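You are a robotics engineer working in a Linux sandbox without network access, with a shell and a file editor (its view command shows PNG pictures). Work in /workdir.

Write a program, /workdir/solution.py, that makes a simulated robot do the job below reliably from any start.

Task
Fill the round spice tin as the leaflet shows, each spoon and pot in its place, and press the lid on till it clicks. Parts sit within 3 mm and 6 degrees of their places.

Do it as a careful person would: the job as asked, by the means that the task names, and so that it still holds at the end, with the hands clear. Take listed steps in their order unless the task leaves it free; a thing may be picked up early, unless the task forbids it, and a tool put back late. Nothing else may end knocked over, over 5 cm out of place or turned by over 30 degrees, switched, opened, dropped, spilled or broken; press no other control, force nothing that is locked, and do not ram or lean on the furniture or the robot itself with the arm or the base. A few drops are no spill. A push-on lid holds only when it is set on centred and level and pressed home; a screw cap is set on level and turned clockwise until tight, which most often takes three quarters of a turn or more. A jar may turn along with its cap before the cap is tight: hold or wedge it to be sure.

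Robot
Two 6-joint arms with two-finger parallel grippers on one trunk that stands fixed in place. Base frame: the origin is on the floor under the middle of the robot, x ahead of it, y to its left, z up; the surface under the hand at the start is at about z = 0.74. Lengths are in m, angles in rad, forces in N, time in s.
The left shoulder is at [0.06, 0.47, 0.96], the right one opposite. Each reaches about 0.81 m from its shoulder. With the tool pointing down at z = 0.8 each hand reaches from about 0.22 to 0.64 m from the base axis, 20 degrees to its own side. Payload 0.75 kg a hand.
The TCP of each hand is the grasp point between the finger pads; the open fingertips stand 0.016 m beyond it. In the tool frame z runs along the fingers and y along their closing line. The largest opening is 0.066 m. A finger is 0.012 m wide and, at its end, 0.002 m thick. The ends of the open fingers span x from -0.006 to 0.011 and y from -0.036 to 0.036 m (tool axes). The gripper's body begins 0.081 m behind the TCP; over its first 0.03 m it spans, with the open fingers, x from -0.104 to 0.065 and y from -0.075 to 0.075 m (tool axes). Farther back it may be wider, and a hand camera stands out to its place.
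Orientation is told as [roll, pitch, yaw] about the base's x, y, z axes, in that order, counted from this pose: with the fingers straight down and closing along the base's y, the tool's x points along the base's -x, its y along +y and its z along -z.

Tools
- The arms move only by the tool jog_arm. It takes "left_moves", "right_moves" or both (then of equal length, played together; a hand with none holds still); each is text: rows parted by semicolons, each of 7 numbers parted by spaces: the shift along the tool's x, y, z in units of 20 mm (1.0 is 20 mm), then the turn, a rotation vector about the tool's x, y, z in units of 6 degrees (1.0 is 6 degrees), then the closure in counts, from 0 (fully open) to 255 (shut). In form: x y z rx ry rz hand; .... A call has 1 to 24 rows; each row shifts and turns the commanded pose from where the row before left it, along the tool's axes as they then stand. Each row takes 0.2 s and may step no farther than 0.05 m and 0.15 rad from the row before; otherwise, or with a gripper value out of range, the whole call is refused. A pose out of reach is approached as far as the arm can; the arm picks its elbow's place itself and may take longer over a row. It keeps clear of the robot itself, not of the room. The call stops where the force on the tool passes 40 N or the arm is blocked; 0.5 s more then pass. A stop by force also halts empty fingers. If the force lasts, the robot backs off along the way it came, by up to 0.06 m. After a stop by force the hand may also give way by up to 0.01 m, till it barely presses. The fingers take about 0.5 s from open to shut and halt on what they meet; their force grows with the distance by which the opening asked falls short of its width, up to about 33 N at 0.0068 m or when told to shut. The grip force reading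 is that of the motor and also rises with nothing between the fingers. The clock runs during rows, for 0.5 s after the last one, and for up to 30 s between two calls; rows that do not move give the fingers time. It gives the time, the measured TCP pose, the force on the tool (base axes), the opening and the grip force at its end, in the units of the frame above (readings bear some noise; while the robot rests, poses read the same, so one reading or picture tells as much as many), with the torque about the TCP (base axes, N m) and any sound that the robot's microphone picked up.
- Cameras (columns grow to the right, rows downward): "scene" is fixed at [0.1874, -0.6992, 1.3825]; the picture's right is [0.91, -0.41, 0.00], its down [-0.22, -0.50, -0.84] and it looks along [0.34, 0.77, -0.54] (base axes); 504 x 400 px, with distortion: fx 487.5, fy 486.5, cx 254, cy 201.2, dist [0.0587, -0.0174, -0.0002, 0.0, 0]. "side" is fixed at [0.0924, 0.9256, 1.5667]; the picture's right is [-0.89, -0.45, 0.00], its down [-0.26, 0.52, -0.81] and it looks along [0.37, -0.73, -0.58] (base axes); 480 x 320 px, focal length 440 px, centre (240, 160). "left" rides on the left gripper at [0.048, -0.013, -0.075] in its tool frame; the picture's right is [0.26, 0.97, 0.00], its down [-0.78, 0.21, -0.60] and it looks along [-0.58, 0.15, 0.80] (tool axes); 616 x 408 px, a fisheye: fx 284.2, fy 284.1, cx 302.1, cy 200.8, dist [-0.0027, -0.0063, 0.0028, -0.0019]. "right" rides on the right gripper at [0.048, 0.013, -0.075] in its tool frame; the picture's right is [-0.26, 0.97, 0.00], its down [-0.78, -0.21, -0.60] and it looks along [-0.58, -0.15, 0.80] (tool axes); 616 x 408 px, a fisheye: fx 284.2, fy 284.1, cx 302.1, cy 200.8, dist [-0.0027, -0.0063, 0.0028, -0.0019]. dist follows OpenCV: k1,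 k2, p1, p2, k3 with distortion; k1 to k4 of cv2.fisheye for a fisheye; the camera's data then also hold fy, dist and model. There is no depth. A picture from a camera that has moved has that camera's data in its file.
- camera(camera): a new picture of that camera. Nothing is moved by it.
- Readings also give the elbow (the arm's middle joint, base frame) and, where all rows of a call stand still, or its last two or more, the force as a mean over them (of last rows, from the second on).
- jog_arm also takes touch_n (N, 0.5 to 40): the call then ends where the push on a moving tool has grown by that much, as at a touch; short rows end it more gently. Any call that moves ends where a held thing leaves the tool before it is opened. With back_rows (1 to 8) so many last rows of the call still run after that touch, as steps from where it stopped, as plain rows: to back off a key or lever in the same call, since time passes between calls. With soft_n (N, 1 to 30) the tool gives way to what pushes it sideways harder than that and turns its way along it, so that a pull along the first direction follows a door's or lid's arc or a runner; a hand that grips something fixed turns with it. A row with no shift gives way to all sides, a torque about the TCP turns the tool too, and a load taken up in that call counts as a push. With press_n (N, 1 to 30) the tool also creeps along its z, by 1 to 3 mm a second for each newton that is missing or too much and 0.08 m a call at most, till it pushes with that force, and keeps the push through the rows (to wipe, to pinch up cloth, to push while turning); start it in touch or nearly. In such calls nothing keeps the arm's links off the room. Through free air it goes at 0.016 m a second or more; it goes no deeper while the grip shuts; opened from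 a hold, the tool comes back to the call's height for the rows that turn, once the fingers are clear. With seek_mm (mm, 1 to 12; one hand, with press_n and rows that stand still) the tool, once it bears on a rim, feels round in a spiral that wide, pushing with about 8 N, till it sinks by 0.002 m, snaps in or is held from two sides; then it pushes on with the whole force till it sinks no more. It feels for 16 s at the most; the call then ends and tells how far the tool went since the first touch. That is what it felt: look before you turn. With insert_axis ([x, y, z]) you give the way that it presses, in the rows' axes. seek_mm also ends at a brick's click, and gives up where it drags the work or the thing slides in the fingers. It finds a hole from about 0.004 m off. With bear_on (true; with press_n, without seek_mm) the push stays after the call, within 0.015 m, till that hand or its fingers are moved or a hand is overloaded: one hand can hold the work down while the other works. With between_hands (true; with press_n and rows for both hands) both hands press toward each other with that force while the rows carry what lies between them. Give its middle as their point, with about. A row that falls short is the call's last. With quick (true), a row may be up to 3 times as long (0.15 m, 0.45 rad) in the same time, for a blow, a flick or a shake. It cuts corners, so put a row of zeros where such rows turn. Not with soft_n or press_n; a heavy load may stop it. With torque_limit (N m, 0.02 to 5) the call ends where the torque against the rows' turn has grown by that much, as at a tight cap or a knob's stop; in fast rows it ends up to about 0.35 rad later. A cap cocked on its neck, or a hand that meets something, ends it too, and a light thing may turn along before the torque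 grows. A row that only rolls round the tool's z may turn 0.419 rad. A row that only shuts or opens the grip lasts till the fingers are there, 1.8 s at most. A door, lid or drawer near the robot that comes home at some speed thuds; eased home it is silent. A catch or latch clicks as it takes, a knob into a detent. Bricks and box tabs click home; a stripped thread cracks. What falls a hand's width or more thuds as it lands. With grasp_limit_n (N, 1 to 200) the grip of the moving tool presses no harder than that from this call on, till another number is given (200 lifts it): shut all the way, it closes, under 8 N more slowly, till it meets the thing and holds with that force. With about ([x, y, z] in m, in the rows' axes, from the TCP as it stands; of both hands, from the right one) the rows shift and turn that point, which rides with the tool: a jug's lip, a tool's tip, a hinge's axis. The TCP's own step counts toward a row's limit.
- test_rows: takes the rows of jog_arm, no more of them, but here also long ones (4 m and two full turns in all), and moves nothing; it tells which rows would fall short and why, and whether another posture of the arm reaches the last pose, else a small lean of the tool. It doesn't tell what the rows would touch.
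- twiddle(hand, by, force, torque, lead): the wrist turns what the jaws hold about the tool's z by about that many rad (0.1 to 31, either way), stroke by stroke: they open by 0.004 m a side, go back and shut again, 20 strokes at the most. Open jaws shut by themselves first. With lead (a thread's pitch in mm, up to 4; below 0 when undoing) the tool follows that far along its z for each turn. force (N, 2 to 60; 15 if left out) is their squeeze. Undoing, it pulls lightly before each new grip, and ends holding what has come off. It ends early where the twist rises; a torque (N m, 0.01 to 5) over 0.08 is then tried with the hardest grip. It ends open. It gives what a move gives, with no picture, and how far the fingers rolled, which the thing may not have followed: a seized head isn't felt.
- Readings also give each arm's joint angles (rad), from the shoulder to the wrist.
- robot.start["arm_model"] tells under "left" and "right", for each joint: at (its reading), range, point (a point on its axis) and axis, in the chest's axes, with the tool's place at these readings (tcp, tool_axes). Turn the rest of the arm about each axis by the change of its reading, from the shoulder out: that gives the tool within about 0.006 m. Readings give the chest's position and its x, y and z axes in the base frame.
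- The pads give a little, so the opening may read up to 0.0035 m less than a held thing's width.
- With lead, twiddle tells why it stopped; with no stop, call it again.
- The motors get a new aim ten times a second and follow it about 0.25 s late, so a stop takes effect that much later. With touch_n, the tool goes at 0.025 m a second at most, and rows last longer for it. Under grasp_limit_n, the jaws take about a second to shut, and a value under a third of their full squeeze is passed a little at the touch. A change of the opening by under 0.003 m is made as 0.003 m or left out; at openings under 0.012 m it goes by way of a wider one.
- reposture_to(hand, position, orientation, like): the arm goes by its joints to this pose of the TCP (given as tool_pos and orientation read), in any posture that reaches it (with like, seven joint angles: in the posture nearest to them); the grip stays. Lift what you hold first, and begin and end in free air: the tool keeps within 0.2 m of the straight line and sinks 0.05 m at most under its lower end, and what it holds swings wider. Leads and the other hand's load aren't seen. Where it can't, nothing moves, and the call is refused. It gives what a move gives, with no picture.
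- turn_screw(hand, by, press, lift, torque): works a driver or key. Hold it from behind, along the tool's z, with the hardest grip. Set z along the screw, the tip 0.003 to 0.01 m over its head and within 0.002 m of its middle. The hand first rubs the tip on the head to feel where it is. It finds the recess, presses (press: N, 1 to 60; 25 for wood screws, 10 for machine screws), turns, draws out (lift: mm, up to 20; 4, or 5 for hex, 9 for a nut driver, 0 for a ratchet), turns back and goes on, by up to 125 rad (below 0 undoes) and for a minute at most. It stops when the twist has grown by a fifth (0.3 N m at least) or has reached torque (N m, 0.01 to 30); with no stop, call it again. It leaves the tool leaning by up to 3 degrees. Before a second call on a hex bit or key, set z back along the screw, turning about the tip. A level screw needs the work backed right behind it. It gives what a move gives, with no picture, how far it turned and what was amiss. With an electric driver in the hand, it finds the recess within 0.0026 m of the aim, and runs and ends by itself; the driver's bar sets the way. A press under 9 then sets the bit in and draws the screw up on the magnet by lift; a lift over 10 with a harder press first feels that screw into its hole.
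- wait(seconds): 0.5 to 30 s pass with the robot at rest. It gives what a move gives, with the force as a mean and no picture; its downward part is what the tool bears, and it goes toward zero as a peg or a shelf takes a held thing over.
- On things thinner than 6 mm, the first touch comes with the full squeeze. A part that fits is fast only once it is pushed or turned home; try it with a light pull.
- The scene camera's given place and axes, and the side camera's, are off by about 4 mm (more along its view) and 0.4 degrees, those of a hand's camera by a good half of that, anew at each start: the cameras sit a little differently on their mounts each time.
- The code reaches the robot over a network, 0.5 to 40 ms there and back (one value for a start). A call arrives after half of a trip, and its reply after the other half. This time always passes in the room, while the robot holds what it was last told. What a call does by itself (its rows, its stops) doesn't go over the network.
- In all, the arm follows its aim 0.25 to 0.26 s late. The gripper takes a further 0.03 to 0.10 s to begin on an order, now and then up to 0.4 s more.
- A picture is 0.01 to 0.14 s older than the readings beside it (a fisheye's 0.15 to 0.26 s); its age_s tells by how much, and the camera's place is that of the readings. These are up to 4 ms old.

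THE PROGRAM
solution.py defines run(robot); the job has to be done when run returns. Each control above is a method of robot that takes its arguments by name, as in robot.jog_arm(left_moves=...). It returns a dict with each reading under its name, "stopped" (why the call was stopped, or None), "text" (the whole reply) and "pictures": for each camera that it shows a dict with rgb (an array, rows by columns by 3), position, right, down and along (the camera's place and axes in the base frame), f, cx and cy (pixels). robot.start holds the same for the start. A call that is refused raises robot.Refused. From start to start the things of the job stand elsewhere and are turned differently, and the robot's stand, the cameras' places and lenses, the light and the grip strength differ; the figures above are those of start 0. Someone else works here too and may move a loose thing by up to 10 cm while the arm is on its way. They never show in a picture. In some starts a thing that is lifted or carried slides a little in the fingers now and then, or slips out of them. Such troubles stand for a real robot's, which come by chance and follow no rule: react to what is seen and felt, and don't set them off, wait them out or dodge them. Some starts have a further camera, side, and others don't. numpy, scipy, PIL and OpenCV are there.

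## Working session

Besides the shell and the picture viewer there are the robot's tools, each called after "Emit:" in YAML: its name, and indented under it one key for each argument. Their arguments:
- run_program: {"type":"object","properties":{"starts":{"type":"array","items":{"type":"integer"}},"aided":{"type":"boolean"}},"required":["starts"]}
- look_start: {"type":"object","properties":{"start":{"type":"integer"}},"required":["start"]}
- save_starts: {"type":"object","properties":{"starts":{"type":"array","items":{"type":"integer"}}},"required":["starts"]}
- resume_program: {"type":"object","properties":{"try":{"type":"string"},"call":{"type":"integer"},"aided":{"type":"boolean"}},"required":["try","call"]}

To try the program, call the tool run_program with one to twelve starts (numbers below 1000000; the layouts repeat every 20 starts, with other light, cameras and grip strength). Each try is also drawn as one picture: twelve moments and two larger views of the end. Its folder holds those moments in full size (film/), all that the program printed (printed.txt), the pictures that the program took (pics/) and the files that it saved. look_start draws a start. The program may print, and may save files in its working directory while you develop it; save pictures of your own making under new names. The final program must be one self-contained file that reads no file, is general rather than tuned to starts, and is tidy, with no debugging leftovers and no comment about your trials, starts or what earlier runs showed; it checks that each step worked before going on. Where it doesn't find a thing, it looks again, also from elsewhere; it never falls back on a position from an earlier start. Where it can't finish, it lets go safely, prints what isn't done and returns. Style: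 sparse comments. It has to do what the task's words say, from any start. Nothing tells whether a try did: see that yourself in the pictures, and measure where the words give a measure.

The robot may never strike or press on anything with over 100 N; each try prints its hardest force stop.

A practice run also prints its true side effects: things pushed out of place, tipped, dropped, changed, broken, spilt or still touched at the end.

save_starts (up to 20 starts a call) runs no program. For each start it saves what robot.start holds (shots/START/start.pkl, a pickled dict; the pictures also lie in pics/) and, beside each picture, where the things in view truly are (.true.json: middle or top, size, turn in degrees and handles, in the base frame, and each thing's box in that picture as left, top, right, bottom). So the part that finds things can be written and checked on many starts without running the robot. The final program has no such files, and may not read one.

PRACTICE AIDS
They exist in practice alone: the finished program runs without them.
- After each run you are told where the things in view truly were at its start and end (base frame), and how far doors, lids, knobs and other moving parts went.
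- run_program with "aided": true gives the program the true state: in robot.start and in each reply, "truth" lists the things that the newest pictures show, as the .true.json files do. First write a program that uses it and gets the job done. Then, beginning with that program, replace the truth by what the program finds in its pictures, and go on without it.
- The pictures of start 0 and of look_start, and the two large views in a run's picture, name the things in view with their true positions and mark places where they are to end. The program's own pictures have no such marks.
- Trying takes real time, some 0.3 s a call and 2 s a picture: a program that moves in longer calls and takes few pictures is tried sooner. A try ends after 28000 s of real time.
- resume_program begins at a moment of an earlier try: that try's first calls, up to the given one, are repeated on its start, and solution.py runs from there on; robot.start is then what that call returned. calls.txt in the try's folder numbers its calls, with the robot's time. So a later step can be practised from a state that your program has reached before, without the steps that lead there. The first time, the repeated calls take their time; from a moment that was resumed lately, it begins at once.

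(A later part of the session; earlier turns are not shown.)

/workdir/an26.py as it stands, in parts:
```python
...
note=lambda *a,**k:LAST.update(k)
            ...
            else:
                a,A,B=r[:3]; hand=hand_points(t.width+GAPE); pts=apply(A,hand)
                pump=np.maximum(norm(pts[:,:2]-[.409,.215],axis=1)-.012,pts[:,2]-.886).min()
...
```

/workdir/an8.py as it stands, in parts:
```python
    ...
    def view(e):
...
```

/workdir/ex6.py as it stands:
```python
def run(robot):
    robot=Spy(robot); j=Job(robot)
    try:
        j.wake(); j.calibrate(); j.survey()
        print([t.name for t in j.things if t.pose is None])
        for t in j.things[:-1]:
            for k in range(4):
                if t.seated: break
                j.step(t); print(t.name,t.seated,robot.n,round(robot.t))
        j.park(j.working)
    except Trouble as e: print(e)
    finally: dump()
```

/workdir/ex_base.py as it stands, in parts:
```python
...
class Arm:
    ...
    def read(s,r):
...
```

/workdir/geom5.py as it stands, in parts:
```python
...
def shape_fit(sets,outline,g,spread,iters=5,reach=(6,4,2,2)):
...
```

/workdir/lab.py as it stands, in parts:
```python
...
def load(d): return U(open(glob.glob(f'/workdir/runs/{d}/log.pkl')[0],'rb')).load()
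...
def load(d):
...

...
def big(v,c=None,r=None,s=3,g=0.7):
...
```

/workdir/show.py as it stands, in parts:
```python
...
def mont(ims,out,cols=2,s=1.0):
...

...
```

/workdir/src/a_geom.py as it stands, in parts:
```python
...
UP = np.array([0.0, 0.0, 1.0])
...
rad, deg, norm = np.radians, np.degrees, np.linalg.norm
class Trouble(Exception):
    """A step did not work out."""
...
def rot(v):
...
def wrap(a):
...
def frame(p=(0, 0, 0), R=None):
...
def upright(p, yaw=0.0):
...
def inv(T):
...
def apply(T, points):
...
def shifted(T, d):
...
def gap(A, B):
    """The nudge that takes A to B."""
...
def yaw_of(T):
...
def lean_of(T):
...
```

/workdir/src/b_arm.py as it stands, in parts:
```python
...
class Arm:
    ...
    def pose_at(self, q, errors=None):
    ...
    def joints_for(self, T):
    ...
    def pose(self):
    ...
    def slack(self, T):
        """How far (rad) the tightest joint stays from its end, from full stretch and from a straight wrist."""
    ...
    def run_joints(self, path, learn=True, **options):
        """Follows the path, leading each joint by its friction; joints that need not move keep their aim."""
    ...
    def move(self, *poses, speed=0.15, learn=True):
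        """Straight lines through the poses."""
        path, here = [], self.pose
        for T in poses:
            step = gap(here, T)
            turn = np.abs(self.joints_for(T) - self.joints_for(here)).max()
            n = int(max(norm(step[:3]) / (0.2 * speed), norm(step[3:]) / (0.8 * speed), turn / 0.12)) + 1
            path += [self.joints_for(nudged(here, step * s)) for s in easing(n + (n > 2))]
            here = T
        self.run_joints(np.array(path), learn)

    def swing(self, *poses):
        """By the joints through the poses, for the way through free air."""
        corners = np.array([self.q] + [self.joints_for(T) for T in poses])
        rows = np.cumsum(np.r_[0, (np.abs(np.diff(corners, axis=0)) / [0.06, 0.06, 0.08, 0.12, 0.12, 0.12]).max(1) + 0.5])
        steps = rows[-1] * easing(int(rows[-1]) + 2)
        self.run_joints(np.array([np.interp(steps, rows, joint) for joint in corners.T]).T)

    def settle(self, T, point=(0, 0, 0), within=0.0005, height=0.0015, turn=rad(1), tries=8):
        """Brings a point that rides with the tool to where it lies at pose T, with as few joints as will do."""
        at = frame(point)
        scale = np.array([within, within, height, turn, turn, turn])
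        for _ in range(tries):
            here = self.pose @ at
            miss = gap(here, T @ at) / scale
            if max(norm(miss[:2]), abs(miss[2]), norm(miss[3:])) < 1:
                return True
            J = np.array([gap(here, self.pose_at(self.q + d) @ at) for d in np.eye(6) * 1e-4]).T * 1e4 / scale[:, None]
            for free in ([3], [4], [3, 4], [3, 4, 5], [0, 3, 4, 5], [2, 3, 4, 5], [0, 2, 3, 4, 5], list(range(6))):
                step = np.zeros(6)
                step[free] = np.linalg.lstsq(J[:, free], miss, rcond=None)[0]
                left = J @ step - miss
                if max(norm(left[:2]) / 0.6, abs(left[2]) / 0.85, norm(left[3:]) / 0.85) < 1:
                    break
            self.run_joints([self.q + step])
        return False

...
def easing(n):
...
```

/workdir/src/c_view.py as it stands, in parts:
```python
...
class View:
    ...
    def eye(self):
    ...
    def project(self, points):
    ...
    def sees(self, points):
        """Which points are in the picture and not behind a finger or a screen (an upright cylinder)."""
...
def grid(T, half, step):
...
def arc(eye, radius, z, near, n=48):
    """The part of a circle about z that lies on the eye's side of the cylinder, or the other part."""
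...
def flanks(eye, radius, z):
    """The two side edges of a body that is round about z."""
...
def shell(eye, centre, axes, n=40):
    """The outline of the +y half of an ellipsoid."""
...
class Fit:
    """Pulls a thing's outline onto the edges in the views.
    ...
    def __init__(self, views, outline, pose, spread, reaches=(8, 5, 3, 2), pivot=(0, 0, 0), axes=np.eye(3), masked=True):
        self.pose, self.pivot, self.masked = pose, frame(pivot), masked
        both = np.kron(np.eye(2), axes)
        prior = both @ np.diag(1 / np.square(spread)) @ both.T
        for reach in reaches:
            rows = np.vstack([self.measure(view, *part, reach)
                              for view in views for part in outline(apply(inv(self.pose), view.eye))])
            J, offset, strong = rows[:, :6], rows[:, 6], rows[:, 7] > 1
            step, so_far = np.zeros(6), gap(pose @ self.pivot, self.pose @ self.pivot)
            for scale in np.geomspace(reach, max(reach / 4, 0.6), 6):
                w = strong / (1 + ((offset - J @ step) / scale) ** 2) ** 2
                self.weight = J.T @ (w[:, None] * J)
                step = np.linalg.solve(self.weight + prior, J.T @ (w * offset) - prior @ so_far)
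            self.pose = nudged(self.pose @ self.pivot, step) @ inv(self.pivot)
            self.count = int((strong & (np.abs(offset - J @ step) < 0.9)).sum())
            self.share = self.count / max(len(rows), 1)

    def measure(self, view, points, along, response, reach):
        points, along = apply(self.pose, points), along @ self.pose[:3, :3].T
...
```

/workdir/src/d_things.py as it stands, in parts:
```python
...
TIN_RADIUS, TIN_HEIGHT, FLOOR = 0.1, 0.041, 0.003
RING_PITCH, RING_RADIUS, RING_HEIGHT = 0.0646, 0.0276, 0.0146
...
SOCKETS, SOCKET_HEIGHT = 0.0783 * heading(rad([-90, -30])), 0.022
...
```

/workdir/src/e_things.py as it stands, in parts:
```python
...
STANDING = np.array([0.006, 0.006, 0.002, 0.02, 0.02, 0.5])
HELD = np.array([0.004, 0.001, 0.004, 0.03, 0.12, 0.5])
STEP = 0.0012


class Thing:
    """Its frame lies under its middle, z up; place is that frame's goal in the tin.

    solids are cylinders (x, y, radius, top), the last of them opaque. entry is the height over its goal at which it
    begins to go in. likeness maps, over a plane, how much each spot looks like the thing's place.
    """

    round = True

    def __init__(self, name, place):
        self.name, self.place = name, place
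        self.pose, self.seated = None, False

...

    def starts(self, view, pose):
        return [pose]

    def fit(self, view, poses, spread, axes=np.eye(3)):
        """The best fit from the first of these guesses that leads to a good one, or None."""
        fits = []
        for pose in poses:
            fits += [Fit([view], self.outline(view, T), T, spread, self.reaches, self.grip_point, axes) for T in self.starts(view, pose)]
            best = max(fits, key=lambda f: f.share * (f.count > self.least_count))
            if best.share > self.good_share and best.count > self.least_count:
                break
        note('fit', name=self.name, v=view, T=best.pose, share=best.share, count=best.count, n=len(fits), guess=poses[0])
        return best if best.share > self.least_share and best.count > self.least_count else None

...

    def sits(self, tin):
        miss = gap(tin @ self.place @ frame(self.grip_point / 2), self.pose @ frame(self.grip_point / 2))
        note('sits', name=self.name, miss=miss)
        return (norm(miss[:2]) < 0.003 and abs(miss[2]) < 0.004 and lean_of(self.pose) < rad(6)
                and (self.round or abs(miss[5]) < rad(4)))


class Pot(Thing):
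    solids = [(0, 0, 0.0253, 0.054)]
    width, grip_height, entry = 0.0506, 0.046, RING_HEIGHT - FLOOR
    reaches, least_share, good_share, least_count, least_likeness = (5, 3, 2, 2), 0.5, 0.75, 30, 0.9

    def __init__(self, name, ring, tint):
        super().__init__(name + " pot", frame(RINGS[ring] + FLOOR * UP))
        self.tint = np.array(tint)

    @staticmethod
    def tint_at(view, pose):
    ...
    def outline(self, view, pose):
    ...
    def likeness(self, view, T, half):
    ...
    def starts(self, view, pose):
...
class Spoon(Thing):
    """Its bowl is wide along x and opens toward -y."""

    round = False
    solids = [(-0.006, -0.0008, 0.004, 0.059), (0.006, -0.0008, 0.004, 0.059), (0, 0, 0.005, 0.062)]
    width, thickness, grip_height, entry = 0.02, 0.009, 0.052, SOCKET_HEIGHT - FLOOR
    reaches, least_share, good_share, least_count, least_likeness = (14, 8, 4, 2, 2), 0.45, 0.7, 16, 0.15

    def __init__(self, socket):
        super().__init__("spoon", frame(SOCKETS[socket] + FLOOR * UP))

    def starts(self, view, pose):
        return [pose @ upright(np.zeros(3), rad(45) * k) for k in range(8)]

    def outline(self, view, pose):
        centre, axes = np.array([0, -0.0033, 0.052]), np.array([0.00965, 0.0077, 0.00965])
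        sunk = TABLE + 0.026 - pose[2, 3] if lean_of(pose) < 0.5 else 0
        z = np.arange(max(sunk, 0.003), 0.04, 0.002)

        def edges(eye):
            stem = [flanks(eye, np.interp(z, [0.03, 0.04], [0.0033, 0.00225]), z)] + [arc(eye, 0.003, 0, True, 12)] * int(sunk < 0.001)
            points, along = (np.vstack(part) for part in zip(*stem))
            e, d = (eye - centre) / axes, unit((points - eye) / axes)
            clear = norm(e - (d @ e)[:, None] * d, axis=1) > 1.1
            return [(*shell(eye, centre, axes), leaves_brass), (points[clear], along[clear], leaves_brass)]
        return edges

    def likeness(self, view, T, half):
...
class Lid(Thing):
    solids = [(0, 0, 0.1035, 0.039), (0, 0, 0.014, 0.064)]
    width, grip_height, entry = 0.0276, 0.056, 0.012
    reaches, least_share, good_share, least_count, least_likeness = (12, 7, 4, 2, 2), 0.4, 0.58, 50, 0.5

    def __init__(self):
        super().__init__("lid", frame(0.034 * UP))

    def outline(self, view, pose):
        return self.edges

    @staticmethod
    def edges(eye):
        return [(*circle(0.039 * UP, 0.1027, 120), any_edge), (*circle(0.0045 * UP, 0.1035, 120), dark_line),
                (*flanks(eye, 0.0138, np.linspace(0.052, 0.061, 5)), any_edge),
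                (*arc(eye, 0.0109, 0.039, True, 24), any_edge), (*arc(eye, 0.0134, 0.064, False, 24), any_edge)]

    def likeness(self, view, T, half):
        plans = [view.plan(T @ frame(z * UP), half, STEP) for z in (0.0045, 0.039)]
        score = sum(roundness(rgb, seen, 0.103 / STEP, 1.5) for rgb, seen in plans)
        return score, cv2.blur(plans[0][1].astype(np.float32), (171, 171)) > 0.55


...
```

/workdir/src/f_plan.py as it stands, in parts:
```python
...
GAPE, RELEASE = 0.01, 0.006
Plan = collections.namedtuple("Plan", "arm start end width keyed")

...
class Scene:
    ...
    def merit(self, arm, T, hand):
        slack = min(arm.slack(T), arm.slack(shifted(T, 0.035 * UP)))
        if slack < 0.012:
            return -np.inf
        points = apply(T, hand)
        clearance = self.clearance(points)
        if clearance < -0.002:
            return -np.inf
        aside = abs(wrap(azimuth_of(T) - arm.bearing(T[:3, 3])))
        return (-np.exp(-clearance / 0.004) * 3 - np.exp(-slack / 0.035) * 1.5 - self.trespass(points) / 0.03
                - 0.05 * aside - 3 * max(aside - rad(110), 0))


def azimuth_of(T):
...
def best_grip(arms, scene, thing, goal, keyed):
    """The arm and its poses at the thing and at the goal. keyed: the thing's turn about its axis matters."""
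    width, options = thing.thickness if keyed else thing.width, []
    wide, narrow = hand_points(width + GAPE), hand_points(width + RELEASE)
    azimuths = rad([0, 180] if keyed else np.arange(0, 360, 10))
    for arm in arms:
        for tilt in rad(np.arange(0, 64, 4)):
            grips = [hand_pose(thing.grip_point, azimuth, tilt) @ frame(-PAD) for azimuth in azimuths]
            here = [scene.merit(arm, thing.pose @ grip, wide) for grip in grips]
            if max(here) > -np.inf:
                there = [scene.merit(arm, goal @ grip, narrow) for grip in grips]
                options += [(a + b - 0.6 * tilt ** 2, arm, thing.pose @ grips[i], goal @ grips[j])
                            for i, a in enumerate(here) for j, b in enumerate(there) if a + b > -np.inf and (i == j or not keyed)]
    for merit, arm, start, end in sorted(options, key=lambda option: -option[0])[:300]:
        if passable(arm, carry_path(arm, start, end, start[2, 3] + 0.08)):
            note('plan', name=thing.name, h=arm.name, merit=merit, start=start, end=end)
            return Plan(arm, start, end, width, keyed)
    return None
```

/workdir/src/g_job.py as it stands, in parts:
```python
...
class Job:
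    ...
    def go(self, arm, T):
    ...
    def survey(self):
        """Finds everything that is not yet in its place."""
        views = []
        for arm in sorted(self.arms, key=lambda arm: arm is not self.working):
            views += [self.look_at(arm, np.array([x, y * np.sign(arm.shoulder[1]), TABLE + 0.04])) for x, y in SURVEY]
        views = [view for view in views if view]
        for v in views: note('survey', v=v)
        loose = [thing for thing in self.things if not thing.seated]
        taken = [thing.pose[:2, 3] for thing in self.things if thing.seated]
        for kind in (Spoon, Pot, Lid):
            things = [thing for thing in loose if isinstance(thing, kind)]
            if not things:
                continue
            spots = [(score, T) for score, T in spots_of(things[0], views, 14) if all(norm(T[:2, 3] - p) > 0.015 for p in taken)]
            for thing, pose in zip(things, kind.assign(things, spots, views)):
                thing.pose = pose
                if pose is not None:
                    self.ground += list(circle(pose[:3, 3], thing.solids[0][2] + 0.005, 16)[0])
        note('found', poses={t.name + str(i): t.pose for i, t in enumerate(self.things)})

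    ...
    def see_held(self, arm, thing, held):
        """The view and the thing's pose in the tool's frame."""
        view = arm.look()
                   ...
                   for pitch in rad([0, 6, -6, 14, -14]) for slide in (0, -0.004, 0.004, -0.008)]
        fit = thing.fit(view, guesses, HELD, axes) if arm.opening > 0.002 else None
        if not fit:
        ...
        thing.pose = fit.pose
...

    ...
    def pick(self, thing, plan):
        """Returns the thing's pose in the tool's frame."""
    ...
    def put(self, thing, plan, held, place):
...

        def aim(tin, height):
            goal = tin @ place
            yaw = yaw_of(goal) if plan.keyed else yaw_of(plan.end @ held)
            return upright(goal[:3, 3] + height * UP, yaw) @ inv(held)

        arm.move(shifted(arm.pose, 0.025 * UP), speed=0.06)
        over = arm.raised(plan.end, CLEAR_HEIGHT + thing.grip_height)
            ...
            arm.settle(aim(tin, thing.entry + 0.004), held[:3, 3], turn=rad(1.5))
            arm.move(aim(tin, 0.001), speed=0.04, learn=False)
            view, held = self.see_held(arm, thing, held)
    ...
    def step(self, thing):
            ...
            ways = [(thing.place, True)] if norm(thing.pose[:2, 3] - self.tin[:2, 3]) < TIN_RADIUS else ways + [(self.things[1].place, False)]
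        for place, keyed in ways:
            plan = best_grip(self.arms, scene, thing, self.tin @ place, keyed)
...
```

Emit:
run_program:
  starts: [0,3]
  aided: true

```text
start 0: the program ran to its end; ended at 219 s after 137 calls; force stops 0; side effects: sx spoon0 is still touched; picture: runs/012_start0/film.png
truly, at the start (base frame, m): spice tin middle [0.422, -0.116, 0.762], turned -85.0 degrees; salt pot middle [0.403, 0.117, 0.767], turned 82.0 degrees; chilli pot middle [0.502, 0.047, 0.767], turned 90.0 degrees; turmeric pot middle [0.304, 0.123, 0.767], turned 108.0 degrees; cardamom pot middle [0.294, 0.043, 0.767], turned 87.0 degrees; cumin pot middle [0.556, 0.143, 0.767], turned 91.0 degrees; pepper pot middle [0.403, 0.04, 0.767], turned 110.0 degrees; coriander pot middle [0.486, 0.147, 0.767], turned 85.0 degrees; spice spoon middle [0.65, 0.121, 0.779], turned -86.0 degrees; spice spoon middle [0.655, 0.051, 0.779], turned -86.0 degrees; spice tin lid middle [0.668, -0.134, 0.772], turned 91.0 degrees; mister pump middle [0.409, 0.215, 0.817], turned -90.0 degrees; mister cap middle [0.33, 0.225, 0.765], turned 90.0 degrees; spray button middle [0.33, 0.288, 0.756], turned -90.0 degrees; mister bottle middle [0.39, 0.362, 0.81], turned -90.0 degrees; mister collar middle [0.41, 0.28, 0.76], turned 90.0 degrees
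truly, at the end (base frame, m): spice tin middle [0.421, -0.115, 0.762], turned -87.0 degrees; salt pot middle [0.403, 0.117, 0.767], turned 82.0 degrees; chilli pot middle [0.502, 0.047, 0.767], turned 90.0 degrees; turmeric pot middle [0.304, 0.123, 0.767], turned 108.0 degrees; cardamom pot middle [0.294, 0.043, 0.767], turned 87.0 degrees; cumin pot middle [0.556, 0.143, 0.767], turned 91.0 degrees; pepper pot middle [0.403, 0.04, 0.767], turned 110.0 degrees; coriander pot middle [0.486, 0.147, 0.767], turned 85.0 degrees; spice spoon middle [0.388, -0.186, 0.811], turned -164.0 degrees; spice spoon middle [0.654, 0.052, 0.779], turned -86.0 degrees; spice tin lid middle [0.668, -0.134, 0.772], turned 91.0 degrees; kulfi cone middle [0.426, -0.319, 0.764], turned -90.0 degrees; cone lid middle [0.317, -0.33, 0.75], turned 90.0 degrees; cone rest middle [0.425, -0.355, 0.746], turned -90.0 degrees; kulfi cone middle [0.426, -0.391, 0.764], turned -90.0 degrees; kulfi cone middle [0.568, -0.319, 0.764], turned -90.0 degrees
[]
the left arm was stopped: out of reach

start 3: the program ran to its end; ended at 176 s after 108 calls; force stops 0; side effects: none; picture: runs/012_start3/film.png
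truly, at the start (base frame, m): spice tin middle [0.411, -0.119, 0.762], turned -78.0 degrees; salt pot middle [0.396, 0.145, 0.767], turned 105.0 degrees; chilli pot middle [0.534, 0.048, 0.767], turned 80.0 degrees; turmeric pot middle [0.301, 0.126, 0.767], turned 86.0 degrees; cardamom pot middle [0.328, 0.047, 0.767], turned 91.0 degrees; cumin pot middle [0.558, 0.143, 0.767], turned 80.0 degrees; pepper pot middle [0.447, 0.046, 0.767], turned 100.0 degrees; coriander pot middle [0.479, 0.141, 0.767], turned 80.0 degrees; spice spoon middle [0.661, 0.125, 0.779], turned -86.0 degrees; spice spoon middle [0.666, 0.055, 0.779], turned -86.0 degrees; spice tin lid middle [0.649, -0.115, 0.772], turned 90.0 degrees; mister pump middle [0.409, 0.215, 0.817], turned -90.0 degrees; mister cap middle [0.33, 0.225, 0.765], turned 90.0 degrees; kulfi cone middle [0.426, -0.319, 0.764], turned -90.0 degrees; spray button middle [0.33, 0.288, 0.756], turned -90.0 degrees; cone lid middle [0.317, -0.33, 0.75], turned 90.0 degrees
truly, at the end (base frame, m): spice tin middle [0.392, -0.107, 0.762], turned -85.0 degrees; salt pot middle [0.396, 0.145, 0.767], turned 105.0 degrees; chilli pot middle [0.534, 0.048, 0.767], turned 80.0 degrees; turmeric pot middle [0.301, 0.126, 0.767], turned 86.0 degrees; cardamom pot middle [0.328, 0.047, 0.767], turned 91.0 degrees; cumin pot middle [0.558, 0.143, 0.767], turned 80.0 degrees; pepper pot middle [0.447, 0.046, 0.767], turned 100.0 degrees; coriander pot middle [0.479, 0.141, 0.767], turned 80.0 degrees; spice spoon middle [0.661, 0.125, 0.779], turned -86.0 degrees; spice spoon middle [0.666, 0.055, 0.779], turned -86.0 degrees; spice tin lid middle [0.649, -0.115, 0.772], turned 90.0 degrees; cone lid middle [0.317,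 -0.33, 0.75], turned 90.0 degrees; kulfi cone middle [0.426, -0.319, 0.764], turned -90.0 degrees; mister pump middle [0.409, 0.215, 0.817], turned -90.0 degrees; mister bottle middle [0.39, 0.362, 0.81], turned -90.0 degrees; cone rest middle [0.425, -0.355, 0.746], turned -90.0 degrees
[]
the spoon is not where it was
```

```bash
cd /workdir && python3 lv.py 012_start0 t 80; python3 lv.py 012_start0 c 150 | grep jog; python3 lv.py 012_start3 t 80; python3 - <<'E'
from lab import *
L=load('012_start3'); p=None
for e in L:
    if e['tag']=='call':
        for t in e['r'].get('truth') or []:
            if t['name']=='spice tin' and t['centre']!=p: p=t['centre']; print(e['n'],e['r']['time'],p,e['r'].get('left_tool_pos'),e['r'].get('right_tool_pos'))
E
```

```text
95 # 73 calib [ 428.2 -113.9  740. ] yaw -85 lean 0.0 [0.2 0.4 0.7 0.5 0.5 0.4]
137 # 104 fit spoon 0.60/30 n8 [653.5 125.9 747.8] yaw -87 lean 0.5 d [ 0.7  1.1 -0.2] | err [ 3.4  4.6 -0.2] yaw -86 tilt 0
138 # 104 fit spoon 0.66/29 n8 [657.6  57.3 747.9] yaw -67 lean 0.3 d [-0.   5.7 -0.1] | err [ 2.7  6.3 -0.1] yaw -86 tilt 0
140 # 104 fit lid 0.71/170 n1 [ 674.7 -130.8  740.4] yaw 0 lean 0.3 d [2.7 0.  0.4] | err [6.6 3.1 0.4] yaw 91 tilt 0
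142 # 104 PLAN spoon left merit -4.3 tilt 48 az 3 -> -75
149 # 110 fit spoon 0.75/45 n8 [653.5 124.6 746.5] yaw -86 lean 0.4 d [ 0.  -1.3 -1.5] | err [ 3.3  3.5 -1.5] yaw -86 tilt 0
160 # 120 fit spoon 0.82/51 n8 [652.6 124.4 746.9] yaw -86 lean 0.5 d [-1.  -0.2  0.4] | err [ 2.3  3.2 -1.1] yaw -86 tilt 0
163 # 122 gripped 0.0165
168 # 126 fit spoon 0.71/42 n8 [369.5 -82.9 823.7] yaw 27 lean 2.9 d [ 1.5 -1.5 -1.3] | err [ 4.6  5.8 -0.3] yaw -164 tilt 10
169 # 126 tin 0.82/194 [ 428.  -112.5  740.1] yaw -87 lean 0.1 | err [7.  2.5 0.1] yaw -87 tilt 0
174 # 130 fit spoon 0.83/50 n8 [ 392.8 -183.2  821.4] yaw 20 lean 2.2 d [-0.3  0.4  0.1] | err [5.2 5.8 0.4] yaw -164 tilt 5
150 # 111 jog_arm left 187.8 None [650.9 134.8 826. ] [ 1.5 -1.8  0.7] 0.03 []
151 # 112 jog_arm left 188.7 None [651.2 135.2 826.1] [ 2.8 -2.7  1.7] 0.03 []
152 # 113 jog_arm left 189.6 None [651.3 136.9 824.4] [ 6.3 -5.2  0.8] 0.03 []
153 # 114 jog_arm left 190.5 None [650.9 136.  823.9] [-1.4  0.9  1.5] 0.03 []
154 # 115 jog_arm left 191.4 None [652.8 135.  825.4] [ 6.3 -5.9 -0.3] 0.03 []
155 # 116 jog_arm left 192.3 None [651.8 137.1 824.6] [ 0.7 -0.1  0.4] 0.03 []
156 # 117 jog_arm left 193.3 None [652.4 135.4 824.9] [-6.3  5.4  1.1] 0.03 []
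157 # 118 jog_arm left 194.4 None [650.8 137.2 801.3] [-11.9   9.    1.7] 0.03 []
161 # 121 jog_arm left 196.4 None [651.3 135.6 801.2] [-12.    8.1   3.6] 0.03 []
162 # 122 jog_arm left 198.1 None [651.6 134.6 801.1] [-6.5  5.5  2.7] 0.0165 []
164 # 123 jog_arm left 199.8 None [651.1 135.  821.1] [12.9 -9.7 -3.8] 0.0165 []
165 # 124 jog_arm left 205.1 None [370.7 -85.2 884.8] [ 2.1 -2.9 -4.2] 0.0165 []
170 # 127 jog_arm left 209.7 None [ 389.4 -171.6  879.9] [-2.7  4.9  1.1] 0.0165 []
171 # 128 jog_arm left 211.8 None [ 393.2 -180.2  883.4] [-2.2  2.2  2.8] 0.0165 []
175 # 131 jog_arm left 213.8 None [ 393.5 -180.   833.6] [ 4.3 -6.8  0.3] 0.0165 []
176 # 132 jog_arm left 214.9 None [ 395.3 -182.5  880.7] [-2.9  3.3  0.7] 0.0165 []
177 # 133 jog_arm left 215.8 None [ 395.3 -177.   824.7] [ 0.5 -1.4 -1. ] 0.0165 []
178 # 134 jog_arm left 216.7 None [ 395.2 -179.7  861.4] [-1.8  3.7 -3.3] 0.0165 []
179 # 135 jog_arm left 217.6 None [ 390.3 -176.4  872.6] [-2.9  3.8  0. ] 0.0165 []
180 # 136 jog_arm left 218.5 None [ 394.6 -181.1  835.5] [ 4.8 -5.6 -0.6] 0.0165 []
181 # 137 jog_arm left 219.2 None [ 394.3 -179.4  841.8] [ 0.6  1.5 -2.5] 0.0165 []
95 # 73 calib [ 406.6 -115.8  740. ] yaw -78 lean 0.0 [2.1 1.  0.5 0.5 0.4 1.7]
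137 # 104 fit spoon 0.51/22 n8 [ 304.9 -123.5  747.9] yaw -111 lean 0.0 d [ 0.1 -1.1 -0.1] | err [-361.1 -178.5   -0.1] yaw -86 tilt 0
138 # 104 fit spoon 0.54/33 n8 [651.  129.3 748.1] yaw 108 lean 0.3 d [-0.6 -1.5  0.1] | err [-10.    4.1   0.1] yaw -86 tilt 0
140 # 104 fit lid 0.63/130 n1 [ 644.8 -111.5  740.6] yaw 0 lean 0.3 d [2.8 0.1 0.6] | err [-4.2  3.4  0.6] yaw 90 tilt 0
142 # 104 PLAN spoon right merit -2.8 tilt 0 az 19 -> 72
147 # 108 fit spoon 0.12/5 n24 [ 301.9 -123.6  747.9] yaw -117 lean 0.0 d [-3.  -0.2 -0.1] | err [-364.1 -178.6   -0.1] yaw -86 tilt 0
1 0.8 [0.411, -0.119, 0.762] [0.3199, 0.151, 1.03] [0.3848, -0.1628, 0.9824]
70 116.9 [0.392, -0.107, 0.762] [0.3917, -0.0317, 0.8384] [0.3303, -0.3302, 1.0502]
```

```bash
cd /workdir && cat > tm.py <<'E'
from lab import *
L=load(sys.argv[1]); P={}; tp=None
for e in L:
    if e['tag']=='call':
        r=e['r']
        for t in r.get('truth') or []:
            if not any(k in t['name'] for k in sys.argv[2:]): continue
            p=(t['centre'],t['yaw'],t['tilt']); seen=P.setdefault(t['name'],[])
            if not any(norm(np.array(p[0])-q[0])<.0012 and abs(p[1]-q[1])<1.5 for q in seen): seen.append(p); print(e['n'],r['time'],t['name'],p,r.get('left_tool_pos'),r.get('right_tool_pos'))
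E
python3 tm.py 012_start0 tin rest; python3 lv.py 012_start0 c 163 172
```

```text
1 0.8 spice tin ([0.422, -0.116, 0.762], -85.0, 0) [0.3167, 0.1591, 1.0952] [0.3202, -0.1525, 1.0639]
1 0.8 spice tin lid ([0.668, -0.134, 0.772], 91.0, 0) [0.3167, 0.1591, 1.0952] [0.3202, -0.1525, 1.0639]
8 13.8 cone rest ([0.425, -0.355, 0.746], -90.0, 0) [0.3278, 0.3324, 1.0468] [0.4089, -0.1422, 0.8757]
55 92.7 spoon rest ([0.652, 0.086, 0.753], -86.0, 0) [0.4373, -0.059, 0.8663] [0.3287, -0.3307, 1.0493]
70 117.3 spice tin ([0.421, -0.115, 0.762], -87.0, 0) [0.4044, -0.0418, 0.8324] [0.3284, -0.3311, 1.0513]
102 165.1 cone rest ([0.567, -0.355, 0.746], -90.0, 0) [0.3188, 0.3288, 1.0496] [0.5943, -0.1551, 0.9433]
106 183.9 spice tin leaflet ([0.894, 0.037, 0.873], -89.0, 0) [0.6511, 0.1357, 0.835] [0.3242, -0.3365, 1.0445]
123 199.8 spoon rest ([0.651, 0.087, 0.753], -86.0, 0) [0.6511, 0.135, 0.8211] [0.3234, -0.3369, 1.0453]
163 # 122 gripped 0.0165
164 # 123 jog_arm left 199.8 None [651.1 135.  821.1] [12.9 -9.7 -3.8] 0.0165 []
165 # 124 jog_arm left 205.1 None [370.7 -85.2 884.8] [ 2.1 -2.9 -4.2] 0.0165 []
166 # 125 wait right 206.1 None [ 323.3 -336.8 1046. ] [ 1.6 -0.2 -0.8] 0.0659 []
167 # 126 camera right 0 None 0.0 0 None []
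168 # 126 fit spoon 0.71/42 n8 [369.5 -82.9 823.7] yaw 27 lean 2.9 d [ 1.5 -1.5 -1.3] | err [ 4.6  5.8 -0.3] yaw -164 tilt 10
169 # 126 tin 0.82/194 [ 428.  -112.5  740.1] yaw -87 lean 0.1 | err [7.  2.5 0.1] yaw -87 tilt 0
170 # 127 jog_arm left 209.7 None [ 389.4 -171.6  879.9] [-2.7  4.9  1.1] 0.0165 []
171 # 128 jog_arm left 211.8 None [ 393.2 -180.2  883.4] [-2.2  2.2  2.8] 0.0165 []
```

```bash
cd /workdir && python3 - <<'E'
s=open('src/b_arm.py').read()
old=s[s.index("    def swing("):s.index("    def settle(")]
s=s.replace(old,'''    def swing(self, *poses):
        """By the joints through the poses, for the way through free air; the shoulder makes up for any sag on the way."""
        corners = np.array([self.q] + [self.joints_for(T) for T in poses])
        rows = np.cumsum(np.r_[0, (np.abs(np.diff(corners, axis=0)) / [0.06, 0.06, 0.08, 0.12, 0.12, 0.12]).max(1) + 0.5])
        steps = rows[-1] * easing(int(rows[-1]) + 2)
        path = np.array([np.interp(steps, rows, joint) for joint in corners.T]).T
        for q, height in zip(path, np.interp(steps, rows, [self.pose_at(q)[2, 3] for q in corners])):
            p = self.pose_at(q)[:3, 3]
            q[1] -= max(height - p[2], 0) / norm(p[:2] - self.shoulder[:2])
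        self.run_joints(path)

''')
open('src/b_arm.py','w').write(s)
s=open('src/c_view.py').read()
s=s.replace('''            self.count = int((strong & (np.abs(offset - J @ step) < 0.9)).sum())
            self.share = self.count / max(len(rows), 1)
''','''            self.count = int((strong & (np.abs(offset - J @ step) < 0.9)).sum())
            self.share = self.count / max(len(rows), 1)
            self.merit = ((strong * np.exp(-2 * (offset - J @ step) ** 2)).sum() - 0.3 * so_far @ prior @ so_far) / max(len(rows), 1)
''')
open('src/c_view.py','w').write(s)
E
cat > an32.py <<'E'
from lab import *
import lab; lab.note=lambda *a,**k:0
ims=[]
for run,idx in (('010_start0',(119,120,130,134,146)),('011_start0',(119,120,130,135)),('012_start0',(137,138,149,160,168,174)),('012_start3',(137,138))):
    L=load(run); sp=Spoon(0)
    for i in idx:
        e=L[i]; v=e['v']; held=e['guess'][2,3]>.76; ax=rot(azimuth_of(v.tool)*UP) if held else np.eye(3)
        F=[Fit([v],sp.outline(v,T),T,HELD if held else STANDING,sp.reaches,sp.grip_point,ax) for T in sp.starts(v,e['guess'])]
        F.sort(key=lambda f:-f.merit); o=[f for f in F if abs(wrap(yaw_of(f.pose)-yaw_of(F[0].pose)))>1][0]
        print(run,i,held,round(norm(v.eye-e['guess'][:3,3]),2),['%.2f %.2f yaw %d lean %.1f'%(f.merit,f.share,deg(yaw_of(f.pose)),deg(lean_of(f.pose))) for f in (F[0],o)])
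        if held or i==160:
          for f in F[0],o:
            im,d=big(v,v.project(apply(f.pose,[0,0,.034])),(45,100),2.6,.7); ims.append(im)
            for p,_,_ in sp.outline(v,f.pose)(apply(inv(f.pose),v.eye)): d(v.project(apply(f.pose,p)),(0,255,255))
mont(ims,'v/a.png',8)
E
python3 an32.py
```

```text
010_start0 119 False 0.37 ['0.72 0.78 yaw -90 lean 0.3', '0.51 0.60 yaw 100 lean 0.3']
010_start0 120 False 0.28 ['0.59 0.71 yaw -88 lean 0.1', '0.39 0.48 yaw 94 lean 0.0']
010_start0 130 False 0.13 ['0.70 0.79 yaw -85 lean 0.2', '0.44 0.60 yaw 76 lean 0.8']
010_start0 134 False 0.11 ['0.83 0.89 yaw -84 lean 0.3', '0.63 0.76 yaw 79 lean 0.6']
010_start0 146 True 0.11 ['0.58 0.68 yaw -145 lean 4.0', '0.55 0.63 yaw 3 lean 6.0']
011_start0 119 False 0.31 ['0.56 0.61 yaw -89 lean 0.0', '0.42 0.57 yaw 116 lean 0.0']
011_start0 120 False 0.28 ['0.57 0.63 yaw -87 lean 0.4', '0.37 0.47 yaw 85 lean 0.2']
011_start0 130 False 0.13 ['0.70 0.76 yaw -85 lean 0.2', '0.44 0.56 yaw 92 lean 0.9']
011_start0 135 False 0.11 ['0.77 0.84 yaw -85 lean 0.3', '0.54 0.65 yaw 82 lean 0.6']
012_start0 137 False 0.28 ['0.49 0.60 yaw -86 lean 0.5', '0.40 0.48 yaw 73 lean 0.3']
012_start0 138 False 0.31 ['0.56 0.62 yaw -113 lean 0.2', '0.40 0.55 yaw 97 lean 0.3']
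012_start0 149 False 0.14 ['0.64 0.75 yaw -86 lean 0.4', '0.48 0.61 yaw 93 lean 1.7']
012_start0 160 False 0.12 ['0.73 0.81 yaw -86 lean 0.5', '0.51 0.65 yaw 100 lean 0.6']
012_start0 168 True 0.12 ['0.60 0.69 yaw -165 lean 7.6', '0.57 0.71 yaw 26 lean 2.9']
012_start0 174 True 0.12 ['0.66 0.83 yaw 20 lean 2.2', '0.60 0.80 yaw -161 lean 1.3']
012_start3 137 False 0.29 ['0.44 0.51 yaw -110 lean 0.0', '0.38 0.45 yaw 51 lean 0.0']
012_start3 138 False 0.28 ['0.45 0.52 yaw -79 lean 0.5', '0.42 0.54 yaw 107 lean 0.3']
```

View /workdir/v/a.png

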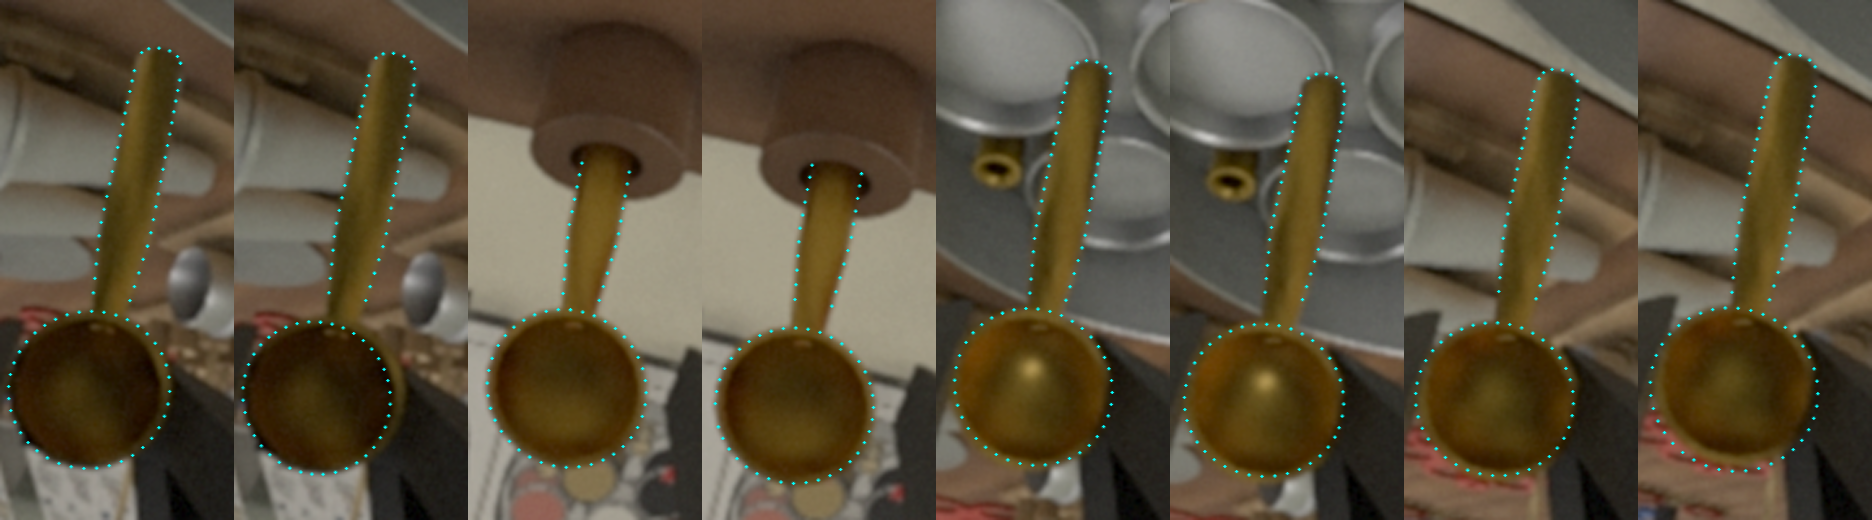

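```bash
cd /workdir && cat > an33.py <<'E'
from lab import *
from geom5 import shape_fit
S=[]
for run,idx in (('010_start0',(146,)),('012_start0',(168,174))):
    L=load(run)
    for i in idx:
        e=L[i]; v=e['v']; G=e['guess']
        if i==174: G=v.tool@inv(L[168]['v'].tool)@L[168]['guess']
        tr=[t for c in L[:i] if c['tag']=='call' for t in (c['r'].get('truth') or []) if t['name']=='spice spoon' and t['centre'][2]>.8][-1]
        print(deg(lean_of(G)),deg(yaw_of(G)),tr); S.append([[v],G])
def spoon(g,eye):
    z=np.arange(.003,.039,.002)
    return [(*shell(eye,np.array([0,-.0033,.052]),np.array([.00965,.0077,.00965])),leaves_brass),(*flanks(eye,np.interp(z,[.003,.028,.04],g[:3]),z),leaves_brass),(*arc(eye,g[3],g[4],True,12),leaves_brass)]
g=shape_fit(S,spoon,np.array([.0033,.0033,.00225,.0025,0]),[.003,.003,.003,.003,.003,.1],6,(12,8,4,2,2))
for e in S: print(gap(e[1]@frame([0,0,.052]),e[2].pose@frame([0,0,.052]))*1e3,e[2].share)
E
python3 an33.py
```

```text
0.9481859454368791 -146.3087531411377 {'name': 'spice spoon', 'centre': [0.387, -0.189, 0.847], 'size': [0.02, 0.008, 0.062], 'yaw': -147.0, 'tilt': 1, 'foot_top_z': [0.816, 0.878]}
8.95093962124316 -163.8798215886016 {'name': 'spice spoon', 'centre': [0.364, -0.09, 0.855], 'size': [0.02, 0.008, 0.062], 'yaw': -164.0, 'tilt': 10, 'foot_top_z': [0.823, 0.886]}
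4.06002315461976 -163.93420333330545 {'name': 'spice spoon', 'centre': [0.387, -0.188, 0.852], 'size': [0.02, 0.008, 0.062], 'yaw': -164.0, 'tilt': 5, 'foot_top_z': [0.821, 0.884]}
[3.3  3.35 2.24 2.71 0.6 ] 0.6594424377141799
[3.29 3.38 2.23 2.86 0.91] 0.6929702695193108
[3.27 3.4  2.23 2.92 0.99] 0.6652773918681115
[3.28 3.41 2.25 2.94 1.03] 0.648513475965546
[3.28 3.36 2.25 2.98 1.18] 0.6650921552283041
[3.29 3.38 2.23 2.98 1.19] 0.6707418727424285
[ 1.4  -0.43 -0.5   0.01 -0.04 17.3 ] 0.639344262295082
[  0.39  -0.03  -0.95   0.1   -0.24 -36.43] 0.7288135593220338
[  0.28   0.35  -0.67   0.12  -0.25 -32.29] 0.6440677966101694
```

```bash
cd /workdir && python3 - <<'E'
s=open('src/e_things.py').read()
old=s[s.index("    def fit(self, view, poses"):s.index("    def sits(")]
s=s.replace(old,'''    def fit(self, view, poses, spread, turns=ANY_TURN, axes=np.eye(3)):
        """The best fit from the first of these guesses that leads to a good one, or None."""
        fits = []
        for pose in poses:
            starts = [self.start(view, pose)] if self.round else [pose @ upright(np.zeros(3), turn) for turn in turns]
            fits += [Fit([view], self.outline(view, T), T, spread, self.reaches, self.grip_point, axes) for T in starts]
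            best = max(fits, key=lambda f: f.merit * (f.count > self.least_count))
            if best.share > self.good_share and best.count > self.least_count:
                break
        note('fit', name=self.name, v=view, T=best.pose, share=best.share, count=best.count, n=len(fits), guess=poses[0])
        return best if best.share > self.least_share and best.count > self.least_count else None

    @staticmethod
    def assign(things, spots, views):
        """A pose or None for each of these things of one kind."""
        found, thing = [], things[0]
        for _, T in spots[:len(things) + 3]:
            nearest = sorted(views, key=lambda view: norm(view.eye - T[:3, 3]) + (not view.sees(apply(T, [thing.grip_point]))[0]))
            fits = sorted(filter(None, (thing.fit(view, [T], STANDING) for view in nearest[:3])), key=lambda f: -f.merit)
            if fits:
                found.append((sum(f.merit for f in fits), upright(np.r_[fits[0].pose[:2, 3], T[2, 3]], yaw_of(fits[0].pose))))
        return [pose for _, pose in sorted(found, key=lambda item: -item[0])] + [None] * len(things)

''')
s=s.replace("    def starts(self, view, pose):\n        return [pose]\n","    def start(self, view, pose):\n        return pose\n")
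s=s.replace('''    def starts(self, view, pose):
        score = self.likeness(view, pose, 10 * STEP)[0]
        return [frame(grid(pose, 10 * STEP, STEP).reshape(-1, 3)[score.argmax()], pose[:3, :3])]''','''    def start(self, view, pose):
        score = self.likeness(view, pose, 10 * STEP)[0]
        return frame(grid(pose, 10 * STEP, STEP).reshape(-1, 3)[score.argmax()], pose[:3, :3])''')
s=s.replace('''    def starts(self, view, pose):
        return [pose @ upright(np.zeros(3), rad(45) * k) for k in range(8)]

''','')
s=s.replace("STEP = 0.0012\n","ANY_TURN, HELD_TURN = rad(np.arange(0, 360, 45)), rad([0, -35, 35, -70, 70])\nSTEP = 0.0012\n")
s=s.replace("0.02, 0.009, 0.052,","0.02, 0.009, 0.051,").replace("[0, -0.0033, 0.052]","[0, -0.0033, 0.051]").replace("0.003), 0.04, 0.002)","0.002), 0.039, 0.002)").replace("[0.03, 0.04], [0.0033, 0.00225]","[0.027, 0.039], [0.0033, 0.00225]")
s=s.replace("    begins to go in.","    begins to go in, drop the one at which it is let go.")
s=s.replace("width, grip_height, entry = 0.0506, 0.046, RING_HEIGHT - FLOOR","width, grip_height, entry, drop = 0.0506, 0.046, RING_HEIGHT - FLOOR, 0.001")
s=s.replace("grip_height, entry = 0.02, 0.009, 0.051, SOCKET_HEIGHT - FLOOR","grip_height, entry, drop = 0.02, 0.009, 0.051, SOCKET_HEIGHT - FLOOR, 0.004")
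s=s.replace("grip_height, entry = 0.0276, 0.056, 0.012","grip_height, entry, drop = 0.0276, 0.056, 0.012, 0.002")
open('src/e_things.py','w').write(s)
s=open('src/f_plan.py').read()
s=s.replace('"arm start end width keyed"','"merit arm start end goal width keyed"').replace("Plan(arm, start, end, width, keyed)","Plan(merit, arm, start, end, goal, width, keyed)")
s=s.replace("scene.merit(arm, goal @ grip, narrow)","scene.merit(arm, release @ grip, narrow)").replace("goal @ grips[j])","release @ grips[j])")
s=s.replace("    azimuths = rad(","    release = shifted(goal, thing.drop * UP)\n    azimuths = rad(")
s=s.replace("np.exp(-slack / 0.035) * 1.5","np.exp(-slack / 0.04) * 2.5")
s+='''

def hand_for(plan, held, goal):
    """The hand's pose that has the held thing's foot at the goal, as upright as the reach allows."""
    yaw = yaw_of(goal) if plan.keyed else yaw_of(plan.end @ held)
    turn = gap(plan.end, upright(goal[:3, 3], yaw) @ inv(held))[3:]
    for share in (1, 0.7, 0.4, 0):
        R = rot(share * turn) @ plan.end[:3, :3]
        T = frame(goal[:3, 3] - R @ held[:3, 3], R)
        if plan.arm.slack(T) > 0.01:
            return T
    raise Trouble("the place is out of reach")
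'''
open('src/f_plan.py','w').write(s)
s=open('src/g_job.py').read()
s=s.replace("thing.fit(view, guesses, HELD, axes)","thing.fit(view, guesses, HELD, HELD_TURN, axes)")
old=s[s.index("        def aim(tin, height):"):s.index("        arm.move(shifted(arm.pose, 0.025")]
s=s.replace(old,'''        def aim(tin, height):
            return hand_for(plan, held, shifted(tin @ place, height * UP))

''')
s=s.replace("arm.move(aim(tin, 0.001)","arm.move(aim(tin, thing.drop)")
old=s[s.index("        for place, keyed in ways:"):]
s=s.replace(old,'''        plans = [(best_grip(self.arms, scene, thing, self.tin @ place, keyed), place) for place, keyed in ways]
        plans = [(plan.merit - (place is not thing.place), plan, place) for plan, place in plans if plan]
        if not plans:
            raise Trouble("no grip was found for the %s" % thing.name)
        _, plan, place = max(plans, key=lambda item: item[0])
        self.put(thing, plan, self.pick(thing, plan), place)
''')
s=s.replace('''        taken = [thing.pose[:2, 3] for thing in self.things if thing.seated]
''','''        taken = [thing.pose[:2, 3] for thing in self.things if thing.seated]
        taken += [p for p in apply(self.tin, SOCKETS)[:, :2]
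                  if all(thing.pose is None or norm(thing.pose[:2, 3] - p) > 0.015 for thing in self.things)]
''')
open('src/g_job.py','w').write(s)
s=open('src/b_arm.py').read()
s=s.replace('''        for T in poses:
            step = gap(here, T)
''','''        for T in poses:
            if self.slack(T) < -0.03:
                raise Trouble("a pose is out of the %s arm's reach" % self.name)
            step = gap(here, T)
''')
open('src/b_arm.py','w').write(s)
E
sed -i 's/a,A,B=r\[:3\];/a,A,B=r[1:4];/' an26.py; sh mk.sh ex6.py
```

```text
(no output)
```

Emit:
run_program:
  starts: [0,3]
  aided: true

```text
start 0: the program ran to its end; ended at 237 s after 159 calls; force stops 0; side effects: sx spoon1 is still touched; picture: runs/013_start0/film.png
truly, at the start (base frame, m): spice tin middle [0.422, -0.116, 0.762], turned -85.0 degrees; salt pot middle [0.403, 0.117, 0.767], turned 82.0 degrees; chilli pot middle [0.502, 0.047, 0.767], turned 90.0 degrees; turmeric pot middle [0.304, 0.123, 0.767], turned 108.0 degrees; cardamom pot middle [0.294, 0.043, 0.767], turned 87.0 degrees; cumin pot middle [0.556, 0.143, 0.767], turned 91.0 degrees; pepper pot middle [0.403, 0.04, 0.767], turned 110.0 degrees; coriander pot middle [0.486, 0.147, 0.767], turned 85.0 degrees; spice spoon middle [0.65, 0.121, 0.779], turned -86.0 degrees; spice spoon middle [0.655, 0.051, 0.779], turned -86.0 degrees; spice tin lid middle [0.668, -0.134, 0.772], turned 91.0 degrees; mister pump middle [0.409, 0.215, 0.817], turned -90.0 degrees; mister cap middle [0.33, 0.225, 0.765], turned 90.0 degrees; spray button middle [0.33, 0.288, 0.756], turned -90.0 degrees; mister bottle middle [0.39, 0.362, 0.81], turned -90.0 degrees; mister collar middle [0.41, 0.28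, 0.76], turned 90.0 degrees
truly, at the end (base frame, m): spice tin middle [0.422, -0.116, 0.762], turned -85.0 degrees; salt pot middle [0.403, 0.117, 0.767], turned 82.0 degrees; chilli pot middle [0.502, 0.047, 0.767], turned 90.0 degrees; turmeric pot middle [0.304, 0.123, 0.767], turned 108.0 degrees; cardamom pot middle [0.294, 0.043, 0.767], turned 87.0 degrees; cumin pot middle [0.556, 0.143, 0.767], turned 91.0 degrees; pepper pot middle [0.403, 0.04, 0.767], turned 110.0 degrees; coriander pot middle [0.486, 0.147, 0.767], turned 85.0 degrees; spice spoon middle [0.647, 0.124, 0.779], turned -84.0 degrees; spice spoon middle [0.39, -0.189, 0.793], turned -70.0 degrees; spice tin lid middle [0.668, -0.134, 0.772], turned 91.0 degrees; kulfi cone middle [0.426, -0.319, 0.764], turned -90.0 degrees; cone lid middle [0.317, -0.33, 0.75], turned 90.0 degrees; cone rest middle [0.425, -0.355, 0.746], turned -90.0 degrees; kulfi cone middle [0.426, -0.391, 0.764], turned -90.0 degrees; kulfi cone middle [0.568, -0.319, 0.764], turned -90.0 degrees
[]
the spoon did not go in

start 3: the program ran to its end; ended at 223 s after 145 calls; force stops 0; side effects: none; picture: runs/013_start3/film.png
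truly, at the start (base frame, m): spice tin middle [0.411, -0.119, 0.762], turned -78.0 degrees; salt pot middle [0.396, 0.145, 0.767], turned 105.0 degrees; chilli pot middle [0.534, 0.048, 0.767], turned 80.0 degrees; turmeric pot middle [0.301, 0.126, 0.767], turned 86.0 degrees; cardamom pot middle [0.328, 0.047, 0.767], turned 91.0 degrees; cumin pot middle [0.558, 0.143, 0.767], turned 80.0 degrees; pepper pot middle [0.447, 0.046, 0.767], turned 100.0 degrees; coriander pot middle [0.479, 0.141, 0.767], turned 80.0 degrees; spice spoon middle [0.661, 0.125, 0.779], turned -86.0 degrees; spice spoon middle [0.666, 0.055, 0.779], turned -86.0 degrees; spice tin lid middle [0.649, -0.115, 0.772], turned 90.0 degrees; mister pump middle [0.409, 0.215, 0.817], turned -90.0 degrees; mister cap middle [0.33, 0.225, 0.765], turned 90.0 degrees; kulfi cone middle [0.426, -0.319, 0.764], turned -90.0 degrees; spray button middle [0.33, 0.288, 0.756], turned -90.0 degrees; cone lid middle [0.317, -0.33, 0.75], turned 90.0 degrees
truly, at the end (base frame, m): spice tin middle [0.41, -0.106, 0.762], turned -82.0 degrees; salt pot middle [0.396, 0.145, 0.767], turned 105.0 degrees; chilli pot middle [0.534, 0.048, 0.767], turned 80.0 degrees; turmeric pot middle [0.301, 0.126, 0.767], turned 86.0 degrees; cardamom pot middle [0.328, 0.047, 0.767], turned 91.0 degrees; cumin pot middle [0.558, 0.143, 0.767], turned 80.0 degrees; pepper pot middle [0.447, 0.046, 0.767], turned 100.0 degrees; coriander pot middle [0.479, 0.141, 0.767], turned 80.0 degrees; spice spoon middle [0.66, 0.126, 0.779], turned -88.0 degrees; spice spoon middle [0.39, -0.196, 0.774], turned -74.0 degrees; spice tin lid middle [0.649, -0.115, 0.772], turned 90.0 degrees; kulfi cone middle [0.426,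 -0.319, 0.764], turned -90.0 degrees; cone lid middle [0.317, -0.33, 0.75], turned 90.0 degrees; cone rest middle [0.425, -0.355, 0.746], turned -90.0 degrees; kulfi cone middle [0.426, -0.391, 0.764], turned -90.0 degrees; kulfi cone middle [0.568, -0.319, 0.764], turned -90.0 degrees
[]
the tin is not where it was
```

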